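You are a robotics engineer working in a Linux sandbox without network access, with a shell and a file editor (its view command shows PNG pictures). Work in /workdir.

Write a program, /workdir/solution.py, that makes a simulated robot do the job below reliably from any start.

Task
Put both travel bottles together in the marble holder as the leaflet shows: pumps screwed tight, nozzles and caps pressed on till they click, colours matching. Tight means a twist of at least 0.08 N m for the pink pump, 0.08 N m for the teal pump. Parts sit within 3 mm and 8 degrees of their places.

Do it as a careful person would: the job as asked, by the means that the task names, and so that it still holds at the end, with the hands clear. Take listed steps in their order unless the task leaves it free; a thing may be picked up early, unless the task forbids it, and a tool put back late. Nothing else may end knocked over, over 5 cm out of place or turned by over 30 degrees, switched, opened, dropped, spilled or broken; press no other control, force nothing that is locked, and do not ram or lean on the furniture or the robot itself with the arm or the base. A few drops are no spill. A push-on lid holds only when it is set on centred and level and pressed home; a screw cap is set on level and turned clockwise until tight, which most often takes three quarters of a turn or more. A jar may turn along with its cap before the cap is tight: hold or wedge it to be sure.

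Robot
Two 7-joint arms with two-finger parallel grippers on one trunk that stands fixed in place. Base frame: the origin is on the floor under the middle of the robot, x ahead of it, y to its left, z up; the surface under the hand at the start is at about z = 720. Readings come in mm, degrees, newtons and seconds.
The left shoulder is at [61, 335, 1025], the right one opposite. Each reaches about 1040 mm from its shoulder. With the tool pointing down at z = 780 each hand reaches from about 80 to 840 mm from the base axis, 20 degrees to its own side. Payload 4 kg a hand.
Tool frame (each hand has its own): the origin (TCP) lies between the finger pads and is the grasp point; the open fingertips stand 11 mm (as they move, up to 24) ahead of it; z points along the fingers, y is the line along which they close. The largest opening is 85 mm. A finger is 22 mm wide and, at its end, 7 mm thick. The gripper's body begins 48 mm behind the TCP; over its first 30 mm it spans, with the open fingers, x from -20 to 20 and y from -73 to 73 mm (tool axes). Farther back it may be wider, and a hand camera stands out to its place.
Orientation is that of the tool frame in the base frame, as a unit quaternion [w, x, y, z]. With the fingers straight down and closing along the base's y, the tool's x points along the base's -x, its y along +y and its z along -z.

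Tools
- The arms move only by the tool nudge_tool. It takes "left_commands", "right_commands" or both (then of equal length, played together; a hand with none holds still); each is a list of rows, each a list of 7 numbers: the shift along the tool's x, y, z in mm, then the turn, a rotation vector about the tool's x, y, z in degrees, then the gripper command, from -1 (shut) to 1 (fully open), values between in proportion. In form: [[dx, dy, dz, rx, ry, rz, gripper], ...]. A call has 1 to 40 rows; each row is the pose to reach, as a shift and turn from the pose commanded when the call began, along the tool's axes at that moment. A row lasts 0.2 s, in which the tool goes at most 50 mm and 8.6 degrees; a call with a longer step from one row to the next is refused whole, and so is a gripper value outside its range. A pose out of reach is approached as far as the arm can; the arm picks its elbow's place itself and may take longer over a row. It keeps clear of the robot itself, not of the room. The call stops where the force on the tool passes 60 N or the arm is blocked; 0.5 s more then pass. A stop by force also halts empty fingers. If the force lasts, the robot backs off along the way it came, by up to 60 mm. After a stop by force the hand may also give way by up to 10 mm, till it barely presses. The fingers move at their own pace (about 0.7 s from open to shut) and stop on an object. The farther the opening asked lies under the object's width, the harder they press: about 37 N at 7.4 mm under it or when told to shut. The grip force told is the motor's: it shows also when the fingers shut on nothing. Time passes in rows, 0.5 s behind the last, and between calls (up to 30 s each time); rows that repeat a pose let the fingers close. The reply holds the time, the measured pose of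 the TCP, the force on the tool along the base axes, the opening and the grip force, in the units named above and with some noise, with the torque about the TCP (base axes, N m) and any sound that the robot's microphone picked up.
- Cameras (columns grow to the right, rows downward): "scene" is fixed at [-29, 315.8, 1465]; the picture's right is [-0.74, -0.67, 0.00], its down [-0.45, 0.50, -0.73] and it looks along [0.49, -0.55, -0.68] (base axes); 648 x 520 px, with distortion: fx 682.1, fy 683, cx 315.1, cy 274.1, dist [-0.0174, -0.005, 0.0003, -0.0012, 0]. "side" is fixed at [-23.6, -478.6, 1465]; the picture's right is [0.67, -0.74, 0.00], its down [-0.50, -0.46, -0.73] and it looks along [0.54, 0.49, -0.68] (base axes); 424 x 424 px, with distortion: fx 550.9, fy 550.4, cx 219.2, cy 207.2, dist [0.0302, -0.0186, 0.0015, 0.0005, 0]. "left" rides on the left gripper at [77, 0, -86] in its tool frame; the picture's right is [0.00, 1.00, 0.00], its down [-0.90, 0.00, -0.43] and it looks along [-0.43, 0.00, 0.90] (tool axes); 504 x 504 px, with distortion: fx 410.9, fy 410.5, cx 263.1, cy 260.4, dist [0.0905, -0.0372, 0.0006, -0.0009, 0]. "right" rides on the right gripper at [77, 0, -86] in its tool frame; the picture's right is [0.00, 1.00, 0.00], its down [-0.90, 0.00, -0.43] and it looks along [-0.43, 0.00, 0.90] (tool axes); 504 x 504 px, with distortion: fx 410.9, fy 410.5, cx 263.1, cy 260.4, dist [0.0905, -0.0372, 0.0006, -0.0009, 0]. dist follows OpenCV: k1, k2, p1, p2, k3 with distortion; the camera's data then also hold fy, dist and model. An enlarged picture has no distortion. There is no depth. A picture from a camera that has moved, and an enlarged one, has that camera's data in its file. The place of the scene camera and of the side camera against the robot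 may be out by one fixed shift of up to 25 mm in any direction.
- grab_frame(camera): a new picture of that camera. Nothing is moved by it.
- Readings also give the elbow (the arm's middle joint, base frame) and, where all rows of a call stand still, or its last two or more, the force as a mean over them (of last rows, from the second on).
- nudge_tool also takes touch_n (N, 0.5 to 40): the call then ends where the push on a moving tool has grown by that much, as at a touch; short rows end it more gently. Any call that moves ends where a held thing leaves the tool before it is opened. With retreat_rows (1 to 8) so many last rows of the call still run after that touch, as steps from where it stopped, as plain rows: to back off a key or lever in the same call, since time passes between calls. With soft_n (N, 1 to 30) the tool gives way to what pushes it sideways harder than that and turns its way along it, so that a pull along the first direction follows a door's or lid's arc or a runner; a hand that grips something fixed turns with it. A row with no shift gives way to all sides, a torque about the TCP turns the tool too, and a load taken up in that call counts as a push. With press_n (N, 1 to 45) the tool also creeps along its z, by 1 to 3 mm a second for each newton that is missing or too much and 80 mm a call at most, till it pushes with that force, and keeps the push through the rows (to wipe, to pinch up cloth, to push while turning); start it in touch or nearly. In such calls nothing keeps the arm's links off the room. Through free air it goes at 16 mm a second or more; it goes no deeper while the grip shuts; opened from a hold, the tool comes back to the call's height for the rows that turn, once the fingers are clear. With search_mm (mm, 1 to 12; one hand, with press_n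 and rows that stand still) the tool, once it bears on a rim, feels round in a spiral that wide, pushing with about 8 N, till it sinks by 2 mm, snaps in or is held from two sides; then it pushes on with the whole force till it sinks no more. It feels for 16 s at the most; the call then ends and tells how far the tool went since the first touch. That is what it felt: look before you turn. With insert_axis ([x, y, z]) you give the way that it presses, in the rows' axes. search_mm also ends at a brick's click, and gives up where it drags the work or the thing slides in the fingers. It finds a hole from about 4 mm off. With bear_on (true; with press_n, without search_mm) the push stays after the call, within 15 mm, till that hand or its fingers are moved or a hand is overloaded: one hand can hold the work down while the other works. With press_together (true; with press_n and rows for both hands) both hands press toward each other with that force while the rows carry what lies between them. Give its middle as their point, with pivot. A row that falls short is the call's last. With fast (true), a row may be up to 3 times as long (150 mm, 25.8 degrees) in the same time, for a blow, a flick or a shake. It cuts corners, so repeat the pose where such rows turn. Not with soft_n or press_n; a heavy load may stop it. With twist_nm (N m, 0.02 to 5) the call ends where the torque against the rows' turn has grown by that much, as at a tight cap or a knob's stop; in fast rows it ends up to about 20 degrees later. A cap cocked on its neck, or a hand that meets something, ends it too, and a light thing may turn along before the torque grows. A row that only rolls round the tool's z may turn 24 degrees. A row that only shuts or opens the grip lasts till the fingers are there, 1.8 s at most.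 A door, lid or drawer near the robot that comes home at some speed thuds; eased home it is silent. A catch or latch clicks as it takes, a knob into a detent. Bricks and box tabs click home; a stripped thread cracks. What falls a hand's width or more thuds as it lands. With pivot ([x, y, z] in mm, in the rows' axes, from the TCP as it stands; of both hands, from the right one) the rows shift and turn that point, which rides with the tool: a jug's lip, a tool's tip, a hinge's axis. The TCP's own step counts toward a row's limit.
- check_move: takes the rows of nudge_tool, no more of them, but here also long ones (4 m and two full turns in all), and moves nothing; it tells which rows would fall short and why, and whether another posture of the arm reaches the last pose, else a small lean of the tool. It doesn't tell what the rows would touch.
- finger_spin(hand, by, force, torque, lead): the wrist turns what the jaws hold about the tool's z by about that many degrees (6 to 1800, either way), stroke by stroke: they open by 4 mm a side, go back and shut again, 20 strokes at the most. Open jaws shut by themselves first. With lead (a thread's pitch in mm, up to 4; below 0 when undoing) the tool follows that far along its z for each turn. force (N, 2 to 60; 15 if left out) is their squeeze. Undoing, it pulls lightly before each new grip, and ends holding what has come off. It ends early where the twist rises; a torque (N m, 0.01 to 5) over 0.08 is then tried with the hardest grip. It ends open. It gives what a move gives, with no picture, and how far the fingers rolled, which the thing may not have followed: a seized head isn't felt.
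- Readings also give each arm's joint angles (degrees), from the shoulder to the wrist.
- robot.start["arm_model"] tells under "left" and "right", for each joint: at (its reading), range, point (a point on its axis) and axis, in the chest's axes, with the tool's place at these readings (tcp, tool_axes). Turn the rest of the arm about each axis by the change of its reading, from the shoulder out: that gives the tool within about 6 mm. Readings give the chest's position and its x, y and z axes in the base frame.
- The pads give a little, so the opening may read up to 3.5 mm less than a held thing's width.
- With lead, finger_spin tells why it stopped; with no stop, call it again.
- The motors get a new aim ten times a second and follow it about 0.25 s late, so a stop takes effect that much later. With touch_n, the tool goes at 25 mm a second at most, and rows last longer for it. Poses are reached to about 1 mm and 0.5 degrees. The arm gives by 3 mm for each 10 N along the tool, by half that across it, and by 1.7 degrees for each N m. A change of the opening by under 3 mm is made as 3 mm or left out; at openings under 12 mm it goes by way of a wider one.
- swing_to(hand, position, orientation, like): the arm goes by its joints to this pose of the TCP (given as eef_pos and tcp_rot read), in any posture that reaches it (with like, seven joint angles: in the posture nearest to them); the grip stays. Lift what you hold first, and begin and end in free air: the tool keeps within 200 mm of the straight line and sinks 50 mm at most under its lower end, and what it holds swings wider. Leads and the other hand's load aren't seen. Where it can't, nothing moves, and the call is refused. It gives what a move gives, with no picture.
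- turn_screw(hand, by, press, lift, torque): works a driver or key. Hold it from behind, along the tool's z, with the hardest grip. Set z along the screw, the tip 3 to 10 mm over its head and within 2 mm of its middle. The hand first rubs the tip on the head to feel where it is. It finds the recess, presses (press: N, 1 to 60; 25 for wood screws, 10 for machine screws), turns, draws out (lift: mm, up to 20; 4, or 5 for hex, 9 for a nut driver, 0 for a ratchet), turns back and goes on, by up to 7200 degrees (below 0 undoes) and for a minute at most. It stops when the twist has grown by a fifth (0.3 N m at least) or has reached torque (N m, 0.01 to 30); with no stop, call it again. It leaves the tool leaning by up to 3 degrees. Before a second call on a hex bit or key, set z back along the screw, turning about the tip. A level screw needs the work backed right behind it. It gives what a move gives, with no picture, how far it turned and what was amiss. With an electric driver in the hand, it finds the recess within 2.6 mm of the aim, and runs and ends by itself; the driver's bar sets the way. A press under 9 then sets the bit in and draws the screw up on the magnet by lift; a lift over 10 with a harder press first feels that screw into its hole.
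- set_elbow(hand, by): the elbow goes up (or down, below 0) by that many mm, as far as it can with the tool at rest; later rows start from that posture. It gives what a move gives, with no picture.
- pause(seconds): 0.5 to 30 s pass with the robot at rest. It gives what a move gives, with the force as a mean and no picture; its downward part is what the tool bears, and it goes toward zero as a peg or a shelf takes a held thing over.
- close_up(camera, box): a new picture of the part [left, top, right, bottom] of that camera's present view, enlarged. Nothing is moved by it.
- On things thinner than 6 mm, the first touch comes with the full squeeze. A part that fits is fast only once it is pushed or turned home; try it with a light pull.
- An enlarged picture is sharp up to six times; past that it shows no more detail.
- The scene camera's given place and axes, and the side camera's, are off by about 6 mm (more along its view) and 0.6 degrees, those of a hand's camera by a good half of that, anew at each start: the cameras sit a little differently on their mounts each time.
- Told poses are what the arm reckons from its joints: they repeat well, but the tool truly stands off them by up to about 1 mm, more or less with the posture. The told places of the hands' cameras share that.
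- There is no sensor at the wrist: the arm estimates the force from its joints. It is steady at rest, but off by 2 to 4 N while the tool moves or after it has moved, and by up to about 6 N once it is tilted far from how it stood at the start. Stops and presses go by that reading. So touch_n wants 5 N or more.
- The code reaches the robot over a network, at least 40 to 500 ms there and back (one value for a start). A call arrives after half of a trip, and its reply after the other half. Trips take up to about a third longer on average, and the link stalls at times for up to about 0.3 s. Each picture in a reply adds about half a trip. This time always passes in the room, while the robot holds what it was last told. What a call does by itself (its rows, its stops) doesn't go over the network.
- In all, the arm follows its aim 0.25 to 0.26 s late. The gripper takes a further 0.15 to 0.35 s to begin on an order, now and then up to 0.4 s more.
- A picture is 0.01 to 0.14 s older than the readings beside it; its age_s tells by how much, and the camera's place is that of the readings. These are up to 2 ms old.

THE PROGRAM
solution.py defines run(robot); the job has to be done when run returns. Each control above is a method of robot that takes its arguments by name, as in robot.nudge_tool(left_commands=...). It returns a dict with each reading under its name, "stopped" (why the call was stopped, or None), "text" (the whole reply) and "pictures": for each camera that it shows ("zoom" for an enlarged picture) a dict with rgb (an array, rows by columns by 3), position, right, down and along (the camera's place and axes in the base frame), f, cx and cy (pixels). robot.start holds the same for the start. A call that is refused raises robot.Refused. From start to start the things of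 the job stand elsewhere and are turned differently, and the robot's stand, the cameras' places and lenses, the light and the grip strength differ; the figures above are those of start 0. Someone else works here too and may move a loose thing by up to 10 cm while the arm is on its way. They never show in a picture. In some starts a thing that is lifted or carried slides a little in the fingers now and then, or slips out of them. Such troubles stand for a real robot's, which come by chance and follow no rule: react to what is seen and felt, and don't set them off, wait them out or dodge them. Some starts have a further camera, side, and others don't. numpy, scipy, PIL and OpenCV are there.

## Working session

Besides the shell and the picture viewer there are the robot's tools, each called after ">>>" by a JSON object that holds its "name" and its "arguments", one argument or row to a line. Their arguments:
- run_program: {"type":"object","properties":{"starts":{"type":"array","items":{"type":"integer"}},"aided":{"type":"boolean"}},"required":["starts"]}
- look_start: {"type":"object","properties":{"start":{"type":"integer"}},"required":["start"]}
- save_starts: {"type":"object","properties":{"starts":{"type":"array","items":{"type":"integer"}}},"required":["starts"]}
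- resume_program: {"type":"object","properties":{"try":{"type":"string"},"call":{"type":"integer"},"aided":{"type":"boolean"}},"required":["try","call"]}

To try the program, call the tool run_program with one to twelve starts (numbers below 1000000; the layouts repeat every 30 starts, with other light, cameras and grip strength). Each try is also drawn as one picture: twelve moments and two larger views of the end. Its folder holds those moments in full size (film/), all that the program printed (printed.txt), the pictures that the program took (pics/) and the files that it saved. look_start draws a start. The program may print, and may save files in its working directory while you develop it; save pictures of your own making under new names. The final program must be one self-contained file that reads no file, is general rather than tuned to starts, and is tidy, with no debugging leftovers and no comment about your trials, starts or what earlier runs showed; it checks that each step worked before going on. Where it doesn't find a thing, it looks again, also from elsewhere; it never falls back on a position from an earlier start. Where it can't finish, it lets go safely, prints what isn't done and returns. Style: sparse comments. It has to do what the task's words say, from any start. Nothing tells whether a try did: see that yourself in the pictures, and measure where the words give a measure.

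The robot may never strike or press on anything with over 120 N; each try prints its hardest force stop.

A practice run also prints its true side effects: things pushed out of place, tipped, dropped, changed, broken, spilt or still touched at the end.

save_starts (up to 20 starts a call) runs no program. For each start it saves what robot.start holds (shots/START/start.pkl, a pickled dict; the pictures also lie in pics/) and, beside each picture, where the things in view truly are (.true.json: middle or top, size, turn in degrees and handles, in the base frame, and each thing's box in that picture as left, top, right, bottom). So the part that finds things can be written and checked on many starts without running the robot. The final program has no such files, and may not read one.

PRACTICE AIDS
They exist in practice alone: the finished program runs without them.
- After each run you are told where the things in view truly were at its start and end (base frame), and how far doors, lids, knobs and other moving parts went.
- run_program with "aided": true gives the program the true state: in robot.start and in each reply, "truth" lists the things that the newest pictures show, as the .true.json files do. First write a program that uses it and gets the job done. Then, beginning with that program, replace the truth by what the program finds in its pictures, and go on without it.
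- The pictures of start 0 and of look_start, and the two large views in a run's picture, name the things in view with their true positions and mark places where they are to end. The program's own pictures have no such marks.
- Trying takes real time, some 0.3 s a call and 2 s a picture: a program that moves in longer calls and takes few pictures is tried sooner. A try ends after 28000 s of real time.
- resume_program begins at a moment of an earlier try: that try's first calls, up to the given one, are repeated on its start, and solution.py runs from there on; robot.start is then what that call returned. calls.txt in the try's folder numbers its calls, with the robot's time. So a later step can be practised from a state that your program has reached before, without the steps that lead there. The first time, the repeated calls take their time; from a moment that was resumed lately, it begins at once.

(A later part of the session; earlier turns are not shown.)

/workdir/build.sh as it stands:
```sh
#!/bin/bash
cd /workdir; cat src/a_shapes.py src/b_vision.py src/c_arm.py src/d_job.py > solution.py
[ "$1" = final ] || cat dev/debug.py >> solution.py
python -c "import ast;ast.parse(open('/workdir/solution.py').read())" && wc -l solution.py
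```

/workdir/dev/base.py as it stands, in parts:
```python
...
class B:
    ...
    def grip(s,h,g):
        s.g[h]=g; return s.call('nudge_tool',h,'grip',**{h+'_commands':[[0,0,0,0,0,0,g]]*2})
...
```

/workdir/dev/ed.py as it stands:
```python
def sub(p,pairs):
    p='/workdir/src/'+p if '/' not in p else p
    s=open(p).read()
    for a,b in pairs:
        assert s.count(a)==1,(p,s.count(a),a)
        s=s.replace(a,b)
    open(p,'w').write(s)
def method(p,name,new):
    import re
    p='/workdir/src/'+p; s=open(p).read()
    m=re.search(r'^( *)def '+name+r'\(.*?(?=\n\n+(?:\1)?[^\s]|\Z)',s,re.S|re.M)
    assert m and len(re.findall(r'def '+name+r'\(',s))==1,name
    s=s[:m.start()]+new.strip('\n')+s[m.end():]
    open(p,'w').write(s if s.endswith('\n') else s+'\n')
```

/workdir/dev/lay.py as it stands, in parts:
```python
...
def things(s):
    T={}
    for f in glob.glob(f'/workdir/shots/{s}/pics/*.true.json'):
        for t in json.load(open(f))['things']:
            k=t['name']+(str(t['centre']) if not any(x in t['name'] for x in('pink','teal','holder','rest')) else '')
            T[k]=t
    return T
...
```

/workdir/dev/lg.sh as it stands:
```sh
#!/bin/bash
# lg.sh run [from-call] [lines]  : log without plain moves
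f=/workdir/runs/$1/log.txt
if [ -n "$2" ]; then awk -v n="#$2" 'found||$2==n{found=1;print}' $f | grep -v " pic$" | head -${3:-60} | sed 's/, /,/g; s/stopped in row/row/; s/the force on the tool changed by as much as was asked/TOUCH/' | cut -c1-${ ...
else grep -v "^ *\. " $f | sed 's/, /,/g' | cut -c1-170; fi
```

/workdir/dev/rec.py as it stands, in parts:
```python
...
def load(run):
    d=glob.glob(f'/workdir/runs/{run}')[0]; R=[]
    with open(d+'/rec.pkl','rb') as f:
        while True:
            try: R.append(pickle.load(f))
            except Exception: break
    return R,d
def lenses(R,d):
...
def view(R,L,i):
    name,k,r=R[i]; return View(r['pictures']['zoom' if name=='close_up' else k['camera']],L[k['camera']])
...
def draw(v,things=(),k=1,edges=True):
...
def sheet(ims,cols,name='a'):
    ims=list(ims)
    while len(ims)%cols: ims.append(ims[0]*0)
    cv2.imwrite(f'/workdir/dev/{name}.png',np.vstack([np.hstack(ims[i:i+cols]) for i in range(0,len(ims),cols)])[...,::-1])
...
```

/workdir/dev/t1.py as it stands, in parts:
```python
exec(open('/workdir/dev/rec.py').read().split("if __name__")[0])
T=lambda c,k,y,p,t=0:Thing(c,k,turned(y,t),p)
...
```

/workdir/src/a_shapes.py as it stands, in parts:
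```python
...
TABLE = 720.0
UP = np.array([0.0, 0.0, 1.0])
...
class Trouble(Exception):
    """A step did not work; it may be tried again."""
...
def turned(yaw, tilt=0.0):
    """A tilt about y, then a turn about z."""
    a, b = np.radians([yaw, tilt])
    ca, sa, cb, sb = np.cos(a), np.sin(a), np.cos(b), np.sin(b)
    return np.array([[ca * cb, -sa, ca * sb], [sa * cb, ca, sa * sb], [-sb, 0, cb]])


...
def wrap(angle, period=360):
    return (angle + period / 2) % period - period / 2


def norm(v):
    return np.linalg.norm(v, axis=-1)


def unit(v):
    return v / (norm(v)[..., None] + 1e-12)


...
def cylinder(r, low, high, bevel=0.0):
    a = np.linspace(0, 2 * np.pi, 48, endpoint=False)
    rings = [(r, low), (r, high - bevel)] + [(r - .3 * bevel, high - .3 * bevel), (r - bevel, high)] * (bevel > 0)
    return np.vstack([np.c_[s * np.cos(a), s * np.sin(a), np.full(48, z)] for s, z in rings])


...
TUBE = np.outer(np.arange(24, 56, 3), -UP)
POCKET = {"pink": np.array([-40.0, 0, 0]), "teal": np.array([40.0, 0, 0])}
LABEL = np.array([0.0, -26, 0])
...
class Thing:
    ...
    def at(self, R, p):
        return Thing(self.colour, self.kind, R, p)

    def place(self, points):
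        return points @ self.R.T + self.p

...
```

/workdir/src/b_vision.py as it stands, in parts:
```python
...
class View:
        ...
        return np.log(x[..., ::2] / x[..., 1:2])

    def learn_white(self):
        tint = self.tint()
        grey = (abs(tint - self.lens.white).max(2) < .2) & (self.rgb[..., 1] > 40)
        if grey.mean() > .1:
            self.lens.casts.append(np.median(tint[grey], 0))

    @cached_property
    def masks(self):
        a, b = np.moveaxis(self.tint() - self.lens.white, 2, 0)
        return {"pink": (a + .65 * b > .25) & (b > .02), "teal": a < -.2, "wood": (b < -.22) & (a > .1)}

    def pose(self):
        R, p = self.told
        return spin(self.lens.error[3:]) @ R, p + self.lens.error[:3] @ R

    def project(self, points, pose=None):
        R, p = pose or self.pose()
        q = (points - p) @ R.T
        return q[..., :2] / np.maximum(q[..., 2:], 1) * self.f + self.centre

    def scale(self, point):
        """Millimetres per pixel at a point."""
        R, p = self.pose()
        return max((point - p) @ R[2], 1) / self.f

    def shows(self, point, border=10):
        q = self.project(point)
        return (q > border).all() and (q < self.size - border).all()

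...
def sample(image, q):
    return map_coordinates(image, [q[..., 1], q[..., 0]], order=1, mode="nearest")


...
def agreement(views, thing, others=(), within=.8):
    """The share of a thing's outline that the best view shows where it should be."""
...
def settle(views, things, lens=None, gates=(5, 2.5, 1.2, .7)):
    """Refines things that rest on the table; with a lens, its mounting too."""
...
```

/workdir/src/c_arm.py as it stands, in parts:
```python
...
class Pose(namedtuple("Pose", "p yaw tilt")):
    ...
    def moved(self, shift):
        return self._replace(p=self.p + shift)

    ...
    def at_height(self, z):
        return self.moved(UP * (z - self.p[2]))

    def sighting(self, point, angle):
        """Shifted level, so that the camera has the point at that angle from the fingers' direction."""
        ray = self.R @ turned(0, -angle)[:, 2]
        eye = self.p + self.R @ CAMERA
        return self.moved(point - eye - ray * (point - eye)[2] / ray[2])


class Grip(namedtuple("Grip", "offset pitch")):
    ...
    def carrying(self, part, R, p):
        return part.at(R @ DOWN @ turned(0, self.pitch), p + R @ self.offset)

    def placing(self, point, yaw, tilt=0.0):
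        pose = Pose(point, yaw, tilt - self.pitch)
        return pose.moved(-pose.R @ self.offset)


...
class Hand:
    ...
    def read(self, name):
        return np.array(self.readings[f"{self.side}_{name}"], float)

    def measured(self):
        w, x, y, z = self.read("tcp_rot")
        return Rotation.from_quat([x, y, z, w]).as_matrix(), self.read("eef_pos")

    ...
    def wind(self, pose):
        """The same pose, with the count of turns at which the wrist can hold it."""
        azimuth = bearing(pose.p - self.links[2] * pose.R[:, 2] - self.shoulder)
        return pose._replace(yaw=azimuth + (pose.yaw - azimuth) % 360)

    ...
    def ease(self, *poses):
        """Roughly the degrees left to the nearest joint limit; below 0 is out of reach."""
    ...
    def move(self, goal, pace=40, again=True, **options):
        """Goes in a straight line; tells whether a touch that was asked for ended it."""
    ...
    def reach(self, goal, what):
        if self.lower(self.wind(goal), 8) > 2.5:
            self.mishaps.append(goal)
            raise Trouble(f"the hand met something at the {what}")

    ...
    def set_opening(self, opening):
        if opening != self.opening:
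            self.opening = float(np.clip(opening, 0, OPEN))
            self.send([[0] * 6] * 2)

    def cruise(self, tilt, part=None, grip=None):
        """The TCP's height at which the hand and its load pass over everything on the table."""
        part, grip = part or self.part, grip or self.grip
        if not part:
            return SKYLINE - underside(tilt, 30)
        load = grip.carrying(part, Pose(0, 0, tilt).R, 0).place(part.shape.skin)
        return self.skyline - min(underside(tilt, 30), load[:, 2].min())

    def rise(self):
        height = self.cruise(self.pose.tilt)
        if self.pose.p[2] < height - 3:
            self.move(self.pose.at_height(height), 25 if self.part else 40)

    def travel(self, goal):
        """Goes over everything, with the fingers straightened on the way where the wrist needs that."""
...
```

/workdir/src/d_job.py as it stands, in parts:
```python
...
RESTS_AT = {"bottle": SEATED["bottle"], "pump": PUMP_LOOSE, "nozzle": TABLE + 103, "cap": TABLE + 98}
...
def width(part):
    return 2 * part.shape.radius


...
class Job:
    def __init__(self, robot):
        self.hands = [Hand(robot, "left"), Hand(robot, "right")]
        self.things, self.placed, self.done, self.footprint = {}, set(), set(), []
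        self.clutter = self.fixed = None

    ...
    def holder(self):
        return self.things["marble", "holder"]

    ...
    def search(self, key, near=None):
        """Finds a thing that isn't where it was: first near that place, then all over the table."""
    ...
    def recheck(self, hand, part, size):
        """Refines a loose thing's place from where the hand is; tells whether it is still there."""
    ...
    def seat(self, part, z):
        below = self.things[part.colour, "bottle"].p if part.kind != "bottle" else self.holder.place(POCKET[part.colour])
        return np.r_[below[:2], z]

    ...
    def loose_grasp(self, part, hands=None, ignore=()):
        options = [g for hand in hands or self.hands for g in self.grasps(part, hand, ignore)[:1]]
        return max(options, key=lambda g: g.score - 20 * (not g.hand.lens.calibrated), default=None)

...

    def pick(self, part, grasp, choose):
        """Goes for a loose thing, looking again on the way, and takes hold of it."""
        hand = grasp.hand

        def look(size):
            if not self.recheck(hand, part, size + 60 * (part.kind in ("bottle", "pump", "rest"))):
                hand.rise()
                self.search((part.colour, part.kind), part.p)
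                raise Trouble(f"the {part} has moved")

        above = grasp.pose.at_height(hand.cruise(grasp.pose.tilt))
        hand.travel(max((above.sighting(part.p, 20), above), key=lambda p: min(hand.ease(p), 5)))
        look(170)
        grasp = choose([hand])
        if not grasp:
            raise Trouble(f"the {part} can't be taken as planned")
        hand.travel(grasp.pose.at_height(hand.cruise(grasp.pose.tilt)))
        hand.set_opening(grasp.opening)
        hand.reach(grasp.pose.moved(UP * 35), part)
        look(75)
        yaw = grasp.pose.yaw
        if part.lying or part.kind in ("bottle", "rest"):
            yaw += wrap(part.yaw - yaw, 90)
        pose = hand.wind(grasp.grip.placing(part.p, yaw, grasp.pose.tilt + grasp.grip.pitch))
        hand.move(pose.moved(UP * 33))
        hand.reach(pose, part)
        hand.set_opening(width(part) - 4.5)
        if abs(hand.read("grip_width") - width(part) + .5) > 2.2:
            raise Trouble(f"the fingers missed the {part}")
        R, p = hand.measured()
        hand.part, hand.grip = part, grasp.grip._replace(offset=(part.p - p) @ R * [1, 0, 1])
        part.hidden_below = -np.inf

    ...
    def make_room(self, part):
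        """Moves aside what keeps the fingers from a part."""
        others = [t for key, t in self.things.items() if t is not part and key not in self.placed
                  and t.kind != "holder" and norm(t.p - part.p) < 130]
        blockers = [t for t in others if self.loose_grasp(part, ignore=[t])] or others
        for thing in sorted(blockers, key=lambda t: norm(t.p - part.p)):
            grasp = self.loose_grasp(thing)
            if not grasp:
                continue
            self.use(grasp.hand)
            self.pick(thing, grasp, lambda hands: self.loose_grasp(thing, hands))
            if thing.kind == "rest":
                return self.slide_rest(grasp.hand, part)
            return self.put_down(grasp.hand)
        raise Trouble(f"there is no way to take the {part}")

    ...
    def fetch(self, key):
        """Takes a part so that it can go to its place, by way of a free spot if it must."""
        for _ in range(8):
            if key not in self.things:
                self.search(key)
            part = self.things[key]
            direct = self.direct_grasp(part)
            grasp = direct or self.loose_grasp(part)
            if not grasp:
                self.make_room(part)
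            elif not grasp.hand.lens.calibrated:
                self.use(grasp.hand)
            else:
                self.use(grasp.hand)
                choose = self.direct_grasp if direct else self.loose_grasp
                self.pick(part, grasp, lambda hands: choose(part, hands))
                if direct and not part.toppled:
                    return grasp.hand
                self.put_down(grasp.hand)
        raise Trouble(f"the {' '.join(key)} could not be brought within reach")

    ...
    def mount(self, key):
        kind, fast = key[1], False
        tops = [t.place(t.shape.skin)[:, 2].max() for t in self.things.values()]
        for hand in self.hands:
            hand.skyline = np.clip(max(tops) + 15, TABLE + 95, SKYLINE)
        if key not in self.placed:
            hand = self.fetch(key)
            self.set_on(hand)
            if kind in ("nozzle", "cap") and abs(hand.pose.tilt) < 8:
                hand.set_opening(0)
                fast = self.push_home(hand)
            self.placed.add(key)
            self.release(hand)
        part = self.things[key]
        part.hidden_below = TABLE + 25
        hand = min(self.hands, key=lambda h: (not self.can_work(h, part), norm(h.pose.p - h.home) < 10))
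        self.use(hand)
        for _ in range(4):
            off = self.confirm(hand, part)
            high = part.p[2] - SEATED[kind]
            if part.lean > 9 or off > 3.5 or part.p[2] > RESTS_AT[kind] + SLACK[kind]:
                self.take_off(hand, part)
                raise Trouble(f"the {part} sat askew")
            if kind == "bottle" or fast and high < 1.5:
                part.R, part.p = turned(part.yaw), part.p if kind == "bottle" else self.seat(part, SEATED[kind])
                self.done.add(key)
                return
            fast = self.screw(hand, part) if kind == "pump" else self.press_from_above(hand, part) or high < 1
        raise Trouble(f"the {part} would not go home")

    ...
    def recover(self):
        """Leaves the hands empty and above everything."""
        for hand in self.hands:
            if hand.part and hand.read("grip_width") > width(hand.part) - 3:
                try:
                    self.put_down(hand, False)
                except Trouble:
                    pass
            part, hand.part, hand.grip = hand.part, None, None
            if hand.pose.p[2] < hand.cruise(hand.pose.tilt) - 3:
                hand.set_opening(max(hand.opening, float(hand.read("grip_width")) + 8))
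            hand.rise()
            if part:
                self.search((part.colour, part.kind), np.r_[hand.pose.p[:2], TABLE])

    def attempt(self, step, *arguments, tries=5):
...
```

```bash
cd /workdir && dev/lg.sh 019_start11 | tail -n +8 | grep -v "recheck\|update" | cut -c1-150; grep -B7 -A4 "left the tool" runs/019_start11/log.txt | grep -v " pic$" | sed 's/, /,/g; s/J \[[^]]*\]//' | cut -c1-200; cat dev/rec.py
```

```text
 ->  [-0.8,-0.4,5.8][0.03 0.11 0.11] | agree tbot:.97 tbot:.82 tbot:.95 tbot:.84 tbot:1.00 tbot:.84 pcap:.00 pcap:.85 pcap:1.00 pcap:.97 pcap:1.00 pca
calibrate right
  -> [[teal,nozzle],[pink,nozzle],[wood,rest],[pink,bottle],[marble,holder],[teal,pump],[teal,cap]] 
 ->  [2.3,-0.6,0.4][ 0.47  0.34 -0.07] | agree pnoz:.89 pnoz:.87 pnoz:.85 pnoz:.73 pnoz:.73 pnoz:.90 tpum:.76 tpum:.74 tpum:.60 tpum:1.00 tpum:.99 tpu
pick <pink cap [369.5,141.4,733.2] y-180 l180.0> G(55,right,P([358.2,147.9,746.8],150,45),41) 
  -> True <pink cap [368.8,140.7,733.2] y180 l180.0> | agree pcap:1.00
  -> True <pink cap [369.0,140.4,733.2] y-180 l180.0> | agree pcap:1.00
 ->  Grip([-0.1,-0.0,19.1],135.0)
put_down right
 !! the pink cap slipped out of the fingers
recover
 search [pink,cap] [353.7,147.1,720.0]
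   -> [[teal,bottle],[pink,cap],[teal,cap]] 
pick <teal cap [506.1,130.1,733.2] y-180 l180.0> G(66,right,P([512.7,118.8,746.8],300,45),41) 
  -> True <teal cap [505.6,129.9,733.2] y177 l180.0> | agree tcap:1.00
  -> True <teal cap [505.8,130.1,733.2] y177 l180.0> | agree tcap:.91
 ->  Grip([-0.1,0.0,18.8],135.0)
put_down right
pick <teal cap [544.8,50.2,733.4] y-60 l90.0> G(56,right,P([550.3,40.6,746.8],-60,45),41) 
  -> True <teal cap [545.1,51.5,733.4] y-60 l90.0> | agree tcap:1.00 tpum:1.00 pnoz:.45
  -> True <teal cap [545.0,51.8,733.4] y-60 l90.0> | agree tcap:1.00
 ->  Grip([-2.2,0.0,17.4],45.0)
put_down right
SHOT 143 <teal cap [500.1,35.0,733.2] y150 l0.0> P([508.6,-13.4,865.6],100,0)
SHOT 145 <teal cap [500.1,35.0,733.2] y150 l0.0> P([486.6,39.9,865.6],160,0)
SHOT 147 <teal cap [500.1,35.0,733.2] y150 l0.0> P([537.7,66.5,865.6],220,0)
SHOT 149 <teal cap [500.1,35.0,733.2] y150 l0.0> P([502.6,20.8,865.6],280,0)
SHOT 151 <teal cap [500.1,35.0,733.2] y150 l0.0> P([454.0,51.8,865.6],340,0)
pick <pink nozzle [528.1,-38.7,727.5] y-180 l180.0> G(53,left,P([527.6,-39.1,748.8],45,20),30) 
  -> True <pink nozzle [528.4,-38.9,727.5] y-179 l180.0> | agree pnoz:1.00 tpum:.86 tcap:.61
  -> True <pink nozzle [528.8,-39.0,727.5] y-178 l180.0> | agree pnoz:1.00
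 ->  Grip([-8.1,0.0,20.0],160.0)
put_down left
pick <pink nozzle [365.0,-100.1,727.5] y-150 l180.0> G(65,left,P([370.9,-94.2,747.2],45,45),30) 
  -> True <pink nozzle [365.6,-99.8,727.5] y-150 l180.0> | agree pnoz:.98 tnoz:.60 ppum:.38
  -> True <pink nozzle [365.4,-100.0,727.5] y-149 l180.0> | agree pnoz:1.00
 ->  Grip([-7.9,-0.0,19.7],135.0)
put_down left
SHOT 190 <pink nozzle [365.2,-100.1,727.9] y30 l90.0> P([313.2,-104.8,865.6],5,0)
SHOT 192 <pink nozzle [365.2,-100.1,727.9] y30 l90.0> P([370.6,-88.5,865.6],65,0)
SHOT 194 <pink nozzle [365.2,-100.1,727.9] y30 l90.0> P([395.2,-142.8,865.6],125,0)
SHOT 196 <pink nozzle [365.2,-100.1,727.9] y30 l90.0> P([352.4,-101.3,865.6],185,0)
SHOT 199 <pink nozzle [365.2,-100.1,727.9] y30 l90.0> P([387.1,-52.8,865.6],245,0)
pick <teal nozzle [428.7,-151.3,727.5] y-180 l180.0> G(69,left,P([420.6,-153.5,747.2],195,45),30) 
  -> True <teal nozzle [427.3,-150.6,727.5] y176 l180.0> | agree tnoz:1.00 pnoz:.76 wres:.52
  -> True <teal nozzle [427.6,-151.1,727.5] y177 l180.0> | agree tnoz:1.00
 ->  Grip([-8.0,-0.0,19.1],135.0)
put_down left
pick <teal nozzle [500.1,-54.7,727.9] y-150 l90.0> G(53,left,P([500.6,-54.4,748.8],30,20),30) 
  -> True <teal nozzle [494.7,-56.9,727.9] y-150 l90.0> | agree tnoz:1.00 tpum:.67 tcap:.52
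  -> True <teal nozzle [495.0,-57.2,727.9] y-149 l90.0> | agree tnoz:1.00
 ->  Grip([-6.2,-0.0,20.2],-110.0)
put_down left
pick <teal nozzle [500.2,-54.6,727.9] y60 l90.0> G(66,left,P([504.6,-47.1,747.2],60,45),30) 
  -> True <teal nozzle [501.4,-54.6,727.9] y59 l90.0> | agree tnoz:1.00 tpum:.73 tcap:.40 wres:.33
  -> True <teal nozzle [501.3,-54.6,727.9] y59 l90.0> | agree tnoz:1.00
 ->  Grip([-7.8,-0.0,20.0],45.0)
put_down left
SHOT 260 <teal nozzle [500.4,-55.3,727.5] y-150 l0.0> P([450.8,-71.9,865.6],19,0)
SHOT 262 <teal nozzle [500.4,-55.3,727.5] y-150 l0.0> P([503.0,-42.8,865.6],79,0)
SHOT 264 <teal nozzle [500.4,-55.3,727.5] y-150 l0.0> P([539.7,-90.0,865.6],139,0)
SHOT 267 <teal nozzle [500.4,-55.3,727.5] y-150 l0.0> P([488.4,-59.3,865.6],199,0)
SHOT 269 <teal nozzle [500.4,-55.3,727.5] y-150 l0.0> P([510.9,-3.9,865.6],259,0)
end
 . #88  r {'touch_n': 8} 175.4 [357.3,146.9,746.7] F [-0.6,-0.2,1.6] Mz 0.06 w 41.1  
 . #89  r  177.0 [357.2,146.8,746.8] F [-0.8,-0.5,1.7] Mz 0.11 w 26.4  
 ->  Grip([-0.1,-0.0,19.1],135.0)
put_down right
 . #90  r  179.8 [357.3,147.4,869.4] F [-0.1,-1.0,-0.6] Mz 0.03 w 26.4  
 . #91  r  182.6 [358.2,146.8,880.4] F [0.2,-1.1,0.8] Mz -0.01 w 26.4  
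 . #92  r  187.2 [355.7,146.9,879.8] F [-0.7,-0.7,0.9] Mz -0.02 w 26.4  
 . #93  r  190.8 [353.7,147.1,880.2] F [-1.2,-1.3,-0.1] Mz -0.12 w 21.9  {'stopped': 'stopped in row 15 (right hand): the held thing left the tool; the commanded pose is now the measured one','heard':
 !! the pink cap slipped out of the fingers
recover
 search [pink,cap] [353.7,147.1,720.0]
  . #94  r  195.1 [326.6,-166.4,980.1] F [-0.9,-0.7,0.4] Mz -0.11 w 21.9  
import sys,pickle,glob,re
exec(''.join(open(f'/workdir/src/{n}.py').read() for n in('a_shapes','b_vision','c_arm','d_job')))
def load(run):
    d=glob.glob(f'/workdir/runs/{run}')[0]; R=[]
    with open(d+'/rec.pkl','rb') as f:
        while True:
            try: R.append(pickle.load(f))
            except Exception: break
    return R,d
def lenses(R,d):
    L={'left':Lens(),'right':Lens()}; n=0
    for name,k,r in R:
        if name=='grab_frame' and n<21: n+=1; View(r['pictures'][k['camera']],L[k['camera']]).learn_white()
    side=None
    for line in open(d+'/log.txt'):
        m=re.match(r'\s*calibrate (\w+)',line)
        if m: side=m[1]
        m=re.match(r'\s*->  \[(.*?)\]\[(.*?)\]',line)
        if m and side: L[side].error=np.array([float(x) for x in (m[1].replace(',',' ')+' '+m[2]).split()]); side=None
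    return L
def view(R,L,i):
    name,k,r=R[i]; return View(r['pictures']['zoom' if name=='close_up' else k['camera']],L[k['camera']])
def tool(R,i):
    side=R[i][1]['camera']
    while side+'_eef_pos' not in R[i][2]: i-=1
    r=R[i][2]; w,x,y,z=r[side+'_tcp_rot']; return Rotation.from_quat([x,y,z,w]).as_matrix(),np.array(r[side+'_eef_pos'])
def draw(v,things=(),k=1,edges=True):
    im=cv2.resize((255*(v.rgb/max(160,np.percentile(v.rgb,99.5))).clip(0,1)**.8).astype(np.uint8),None,fx=k,fy=k,interpolation=cv2.INTER_CUBIC)
    for t in things:
        for c,S in t.solids():
            H=cv2.convexHull(v.project(S).astype(np.float32)); cv2.polylines(im,[(((H+.5)*k-.5)*16).astype(np.int32)],True,(255,255,0),1,cv2.LINE_AA,4)
        if t.kind=='pump':
            for q in v.project(t.place(TUBE)): cv2.circle(im,tuple(((q+.5)*k).astype(int)),1,(255,0,0),-1)
    if edges:
        for c in COLOURS:
            for q in ((v.outline(c)+.5)*k).astype(int)[::2]:
                if 0<=q.min() and q.max()<len(im): im[q[1],q[0]]=(0,0,255)
    return im
def sheet(ims,cols,name='a'):
    ims=list(ims)
    while len(ims)%cols: ims.append(ims[0]*0)
    cv2.imwrite(f'/workdir/dev/{name}.png',np.vstack([np.hstack(ims[i:i+cols]) for i in range(0,len(ims),cols)])[...,::-1])
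if __name__=='__main__':
    R,d=load(sys.argv[1]); L=lenses(R,d); ims=[]
    for i in sys.argv[2:]:
        im=draw(view(R,L,int(i)),edges=False); cv2.putText(im,i,(5,20),0,.6,(255,255,0),2); ims.append(im if len(sys.argv)<7 else cv2.resize(im,(378,378),interpolation=cv2.INTER_AREA))
    sheet(ims,min(4,len(ims)))
```

```bash
cd /workdir && dev/lg.sh 019_start11 106 1 >/dev/null; grep -n "pic$" runs/019_start11/log.txt | awk '{print $3}' | tr '\n' ' '; cat > dev/t3.py <<'E'
exec(open('/workdir/dev/rec.py').read().split("if __name__")[0])
R,d=load(sys.argv[1]); L=lenses(R,d); ims=[]
for i in sys.argv[2:]:
    v=view(R,L,int(i)); im=draw(v,edges=False); im=cv2.resize(im,(300,300),interpolation=cv2.INTER_AREA); cv2.putText(im,i,(5,20),0,.6,(255,255,0),2); ims.append(im)
sheet(ims,5)
E
python dev/t3.py 019_start11 143 145 147 149 151 190 192 194 196 199 260 262 264 267 269
```

```text
#7 #9 #11 #13 #15 #17 #19 #21 #23 #27 #29 #31 #33 #35 #37 #39 #41 #43 #45 #47 #49 #52 #54 #57 #59 #61 #64 #68 #70 #72 #74 #77 #79 #82 #86 #97 #99 #102 #104 #108 #112 #124 #128 pic pic pic pic pic #156 #160 #173 #177 pic pic pic pic pic #201 #205 #220 #224 #240 #244 pic pic pic pic pic 
```

View /workdir/dev/a.png

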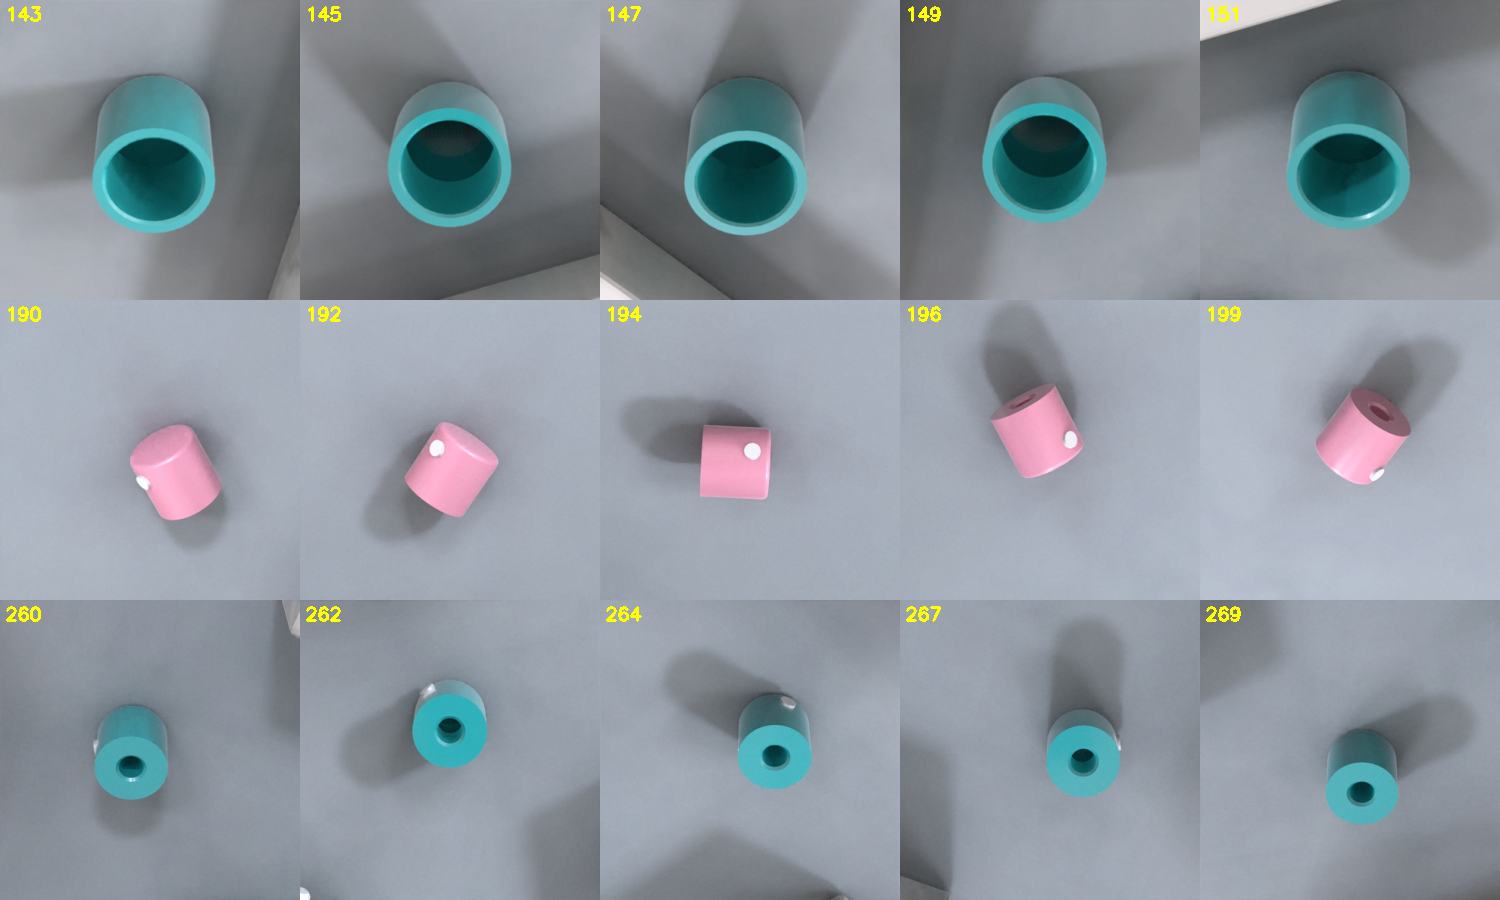

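```bash
cd /workdir && cat > dev/t4.py <<'E'
exec(open('/workdir/dev/rec.py').read().split("if __name__")[0])
def hollow(v,part):
    facing=unit(v.pose()[1]-part.p)@part.R[:,2]
    end=np.sign(facing)*part.shape.foot
    inner,rim={'cap':((3,6,8),12),'nozzle':((.5,1,1.5),5)}[part.kind]
    level=np.log(v.rgb.sum(2,dtype=float)+30)
    ring=lambda r: sample(level,v.project(part.place(cylinder(r,end,end))))
    d=np.median(ring(rim))-np.concatenate([ring(r) for r in inner])
    return facing,np.median(d),np.percentile(abs(d),75)
ims=[]
for run in sys.argv[1:]:
    R,d=load(run); L=lenses(R,d); lines=open(d+'/log.txt').read().split('\n')
    for j,l in enumerate(lines):
        m=re.search(r'(?:SHOT (\d+)|-> True) <(\w+) (cap|nozzle) \[(.*?)\] y(-?\d+) l([\d.]+)>',l)
        if not m: continue
        i=int(m[1]) if m[1] else int(re.search(r'#(\d+)',lines[j-1])[1])
        t=Thing(m[2],m[3],turned(float(m[5]),float(m[6])),[float(x) for x in m[4].split(',')])
        v=view(R,L,i); settle([v],[t],gates=(8,4,2,1,.7))
        print(run,i,t,m[6],np.round(hollow(v,t),2))
        if t.lying:
            q=v.project(t.p).astype(int); h=int(30/v.scale(t.p)); im=draw(v,edges=False)[max(q[1]-h,0):q[1]+h,max(q[0]-h,0):q[0]+h]
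            im=cv2.resize(im,(250,250)); cv2.putText(im,str(i),(5,20),0,.6,(255,255,0),2); ims.append(im)
if ims: sheet(ims,6)
E
python dev/t4.py 019_start11 018_start6 018_start10 018_start3 | awk '{printf "%s | ", substr($0,5); if (NR%2==0) print ""}'
```

```text
start11 82 pink cap 180.0 [-1.   -0.02  0.03] | start11 86 pink cap 180.0 [-0.99  0.07  0.13] | 
start11 108 teal cap 180.0 [-0.91  0.    0.01] | start11 112 teal cap 180.0 [-0.99  0.12  0.22] | 
start11 124 teal cap 90.0 [0.42 0.63 0.74] | start11 128 teal cap 90.0 [0.1  0.11 0.16] | 
start11 143 teal cap 0.0 [0.86 1.07 1.24] | start11 145 teal cap 0.0 [0.96 1.17 1.3 ] | 
start11 147 teal cap 0.0 [0.86 1.27 1.38] | start11 149 teal cap 0.0 [0.96 1.25 1.38] | 
start11 151 teal cap 0.0 [0.86 1.11 1.27] | start11 156 pink nozzle 180.0 [-1.    0.01  0.01] | 
start11 160 pink nozzle 180.0 [-0.96  0.    0.01] | start11 173 pink nozzle 180.0 [-0.91 -0.01  0.02] | 
start11 177 pink nozzle 180.0 [-1.   -0.01  0.02] | start11 190 pink nozzle 90.0 [-0.47 -0.    0.01] | 
start11 192 pink nozzle 90.0 [-0.25  0.    0.02] | start11 194 pink nozzle 90.0 [ 0.01 -0.04  0.05] | 
start11 196 pink nozzle 90.0 [ 0.22 -0.06  0.07] | start11 199 pink nozzle 90.0 [0.4  0.16 0.38] | 
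start11 201 teal nozzle 180.0 [-1.   -0.    0.01] | start11 205 teal nozzle 180.0 [-1.   -0.03  0.03] | 
start11 220 teal nozzle 90.0 [-0.03 -0.    0.01] | start11 224 teal nozzle 90.0 [ 0.26 -0.04  0.07] | 
start11 240 teal nozzle 90.0 [0.42 0.25 0.48] | start11 244 teal nozzle 90.0 [0.08 0.22 0.25] | 
start11 260 teal nozzle 0.0 [0.87 0.64 0.99] | start11 262 teal nozzle 0.0 [0.97 0.81 1.27] | 
start11 264 teal nozzle 0.0 [0.87 1.09 1.14] | start11 267 teal nozzle 0.0 [0.96 0.95 1.07] | 
start11 269 teal nozzle 0.0 [0.85 1.17 1.23] | start6 251 pink nozzle 0.0 [0.94 0.02 0.02] | 
start6 255 pink nozzle 0.0 [0.87 0.   0.01] | start6 307 teal nozzle 0.0 [0.93 0.01 0.02] | 
start6 311 teal nozzle 0.0 [ 0.87 -0.02  0.03] | start6 334 pink cap 0.0 [ 0.94 -0.02  0.04] | 
start6 338 pink cap 0.0 [ 0.87 -0.08  0.14] | start6 361 teal cap 0.0 [0.94 0.01 0.05] | 
start6 365 teal cap 0.0 [ 0.88 -0.06  0.13] | start10 291 pink nozzle 0.0 [ 0.94 -0.01  0.02] | 
start10 295 pink nozzle 0.0 [ 0.88 -0.02  0.03] | start10 318 teal nozzle 0.0 [ 0.94 -0.03  0.04] | 
start10 322 teal nozzle 0.0 [ 0.88 -0.08  0.1 ] | start10 373 pink cap 0.0 [0.94 0.03 0.04] | 
start10 377 pink cap 0.0 [0.88 0.04 0.06] | start10 399 teal cap 0.0 [0.94 0.01 0.03] | 
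start10 403 teal cap 0.0 [0.88 0.02 0.09] | start3 479 pink nozzle 0.0 [0.94 0.   0.01] | 
start3 483 pink nozzle 0.0 [ 0.89 -0.02  0.03] | start3 506 pink cap 0.0 [0.94 0.01 0.02] | 
start3 510 pink cap 0.0 [0.88 0.11 0.13] | 
```

View /workdir/dev/a.png

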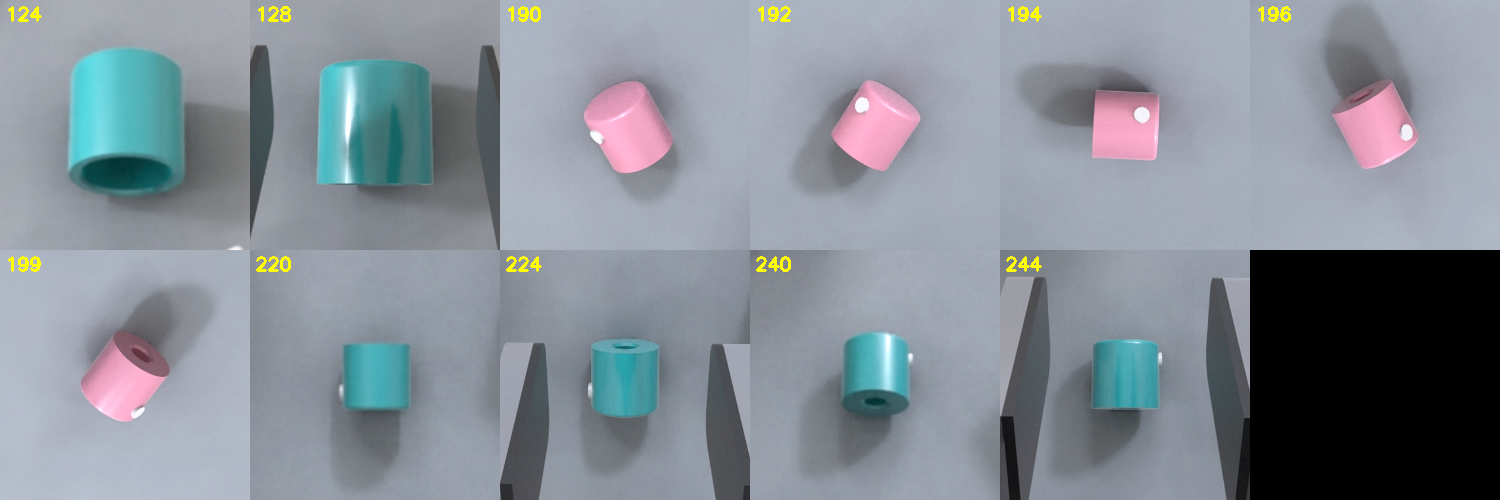

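```bash
cd /workdir && cat > dev/e1.py <<'E'
import sys; sys.path.insert(0,'/workdir/dev')
from ed import *
sub('a_shapes.py',[('''POCKET = {''','''END_RINGS = {"cap": (3, 6, 8, 12), "nozzle": (.5, 1, 1.5, 5)}
POCKET = {''')])
sub('b_vision.py',[('''    @cached_property
    def sightings(self):''','''    def reversed(self, part):
        """Whether a cap or nozzle shows its open end where the closed one should be, or the other way round."""
        facing = unit(self.pose()[1] - part.p) @ part.R[:, 2]
        end, level = np.sign(facing) * part.shape.foot, np.log(self.rgb.sum(2, dtype=float) + 30)
        *inner, rim = [sample(level, self.project(part.place(cylinder(r, end, end)))) for r in END_RINGS[part.kind]]
        hollow = np.percentile(abs(np.array(inner) - np.median(rim)), 75) > .2
        return abs(facing) > .35 and hollow == (facing > 0)

    @cached_property
    def sightings(self):''')])
method('d_job.py','recheck','''    def recheck(self, hand, part, close):
        """Refines a loose thing's place from where the hand is; tells whether it still lies as it was known to."""
        view = hand.look(part.p, (75 if close else 170) + 60 * (part.kind not in END_RINGS))
        trial = part.at(part.R, part.p)
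        settle([view], [trial], gates=(8, 4, 2, 1, .7))
        if agreement([view], trial) < .55:
            hand.rise()
            self.search((part.colour, part.kind), part.p)
            return False
        part.R, part.p = trial.R, trial.p
        if close:
            return True
        for key, thing in self.things.items():
            if thing is not part and key not in self.placed and thing.kind != "holder" and view.shows(thing.p, 0):
                trial = thing.at(thing.R, thing.p)
                settle([view], [trial])
                if agreement([view], trial, within=1.2) > .4:
                    thing.R, thing.p = trial.R, trial.p
        if part.kind in END_RINGS and view.reversed(part):
            part.R = part.R @ turned(0, 180)
            return False
        return True
''')
method('d_job.py','pick','''    def pick(self, part, grasp, choose):
        """Goes for a loose thing, looking again on the way; tells whether it could be taken as planned."""
        hand = grasp.hand
        above = grasp.pose.at_height(hand.cruise(grasp.pose.tilt))
        hand.travel(max((above.sighting(part.p, 20), above), key=lambda p: min(hand.ease(p), 5)))
        grasp = self.recheck(hand, part, False) and choose(part, [hand])
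        if not grasp:
            return False
        hand.travel(grasp.pose.at_height(hand.cruise(grasp.pose.tilt)))
        hand.set_opening(grasp.opening)
        hand.reach(grasp.pose.moved(UP * 35), part)
        if not self.recheck(hand, part, True):
            return False
        yaw = grasp.pose.yaw
        if part.lying or part.kind in ("bottle", "rest"):
            yaw += wrap(part.yaw - yaw, 90)
        pose = hand.wind(grasp.grip.placing(part.p, yaw, grasp.pose.tilt + grasp.grip.pitch))
        hand.move(pose.moved(UP * 33))
        hand.reach(pose, part)
        hand.set_opening(width(part) - 4.5)
        if abs(hand.read("grip_width") - width(part) + .5) > 2.2:
            raise Trouble(f"the fingers missed the {part}")
        R, p = hand.measured()
        hand.part, hand.grip = part, grasp.grip._replace(offset=(part.p - p) @ R * [1, 0, 1])
        part.hidden_below = -np.inf
        return True
''')
sub('d_job.py',[('''            self.pick(thing, grasp, lambda hands: self.loose_grasp(thing, hands))
            if thing.kind == "rest":''','''            if not self.pick(thing, grasp, self.loose_grasp):
                return
            if thing.kind == "rest":'''),
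('''                choose = self.direct_grasp if direct else self.loose_grasp
                self.pick(part, grasp, lambda hands: choose(part, hands))
''','''                if not self.pick(part, grasp, self.direct_grasp if direct else self.loose_grasp):
                    continue
'''),
('for _ in range(8):\n            if key not','for _ in range(10):\n            if key not'),
('''            if part:
                self.search((part.colour, part.kind), np.r_[hand.pose.p[:2], TABLE])
''','''            if not part:
                continue
            key, spot = (part.colour, part.kind), grip.carrying(part, *hand.measured()).p
            if key == self.current and norm(spot - self.seat(part, spot[2])) < 8:
                part.R, part.p = turned(self.holder.yaw), self.seat(part, RESTS_AT[part.kind])
                self.placed.add(key)
            else:
                self.search(key, np.r_[spot[:2], TABLE])
'''),
('part, hand.part, hand.grip = hand.part, None, None','part, grip, hand.part, hand.grip = hand.part, hand.grip, None, None'),
('self.clutter = self.fixed = None','self.clutter = self.fixed = self.current = None'),
('''        kind, fast = key[1], False
''','''        self.current, kind, fast = key, key[1], False
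'''),
('tries=5','tries=7'),
])
E
python dev/e1.py && ./build.sh
```

```text
1602 solution.py
```

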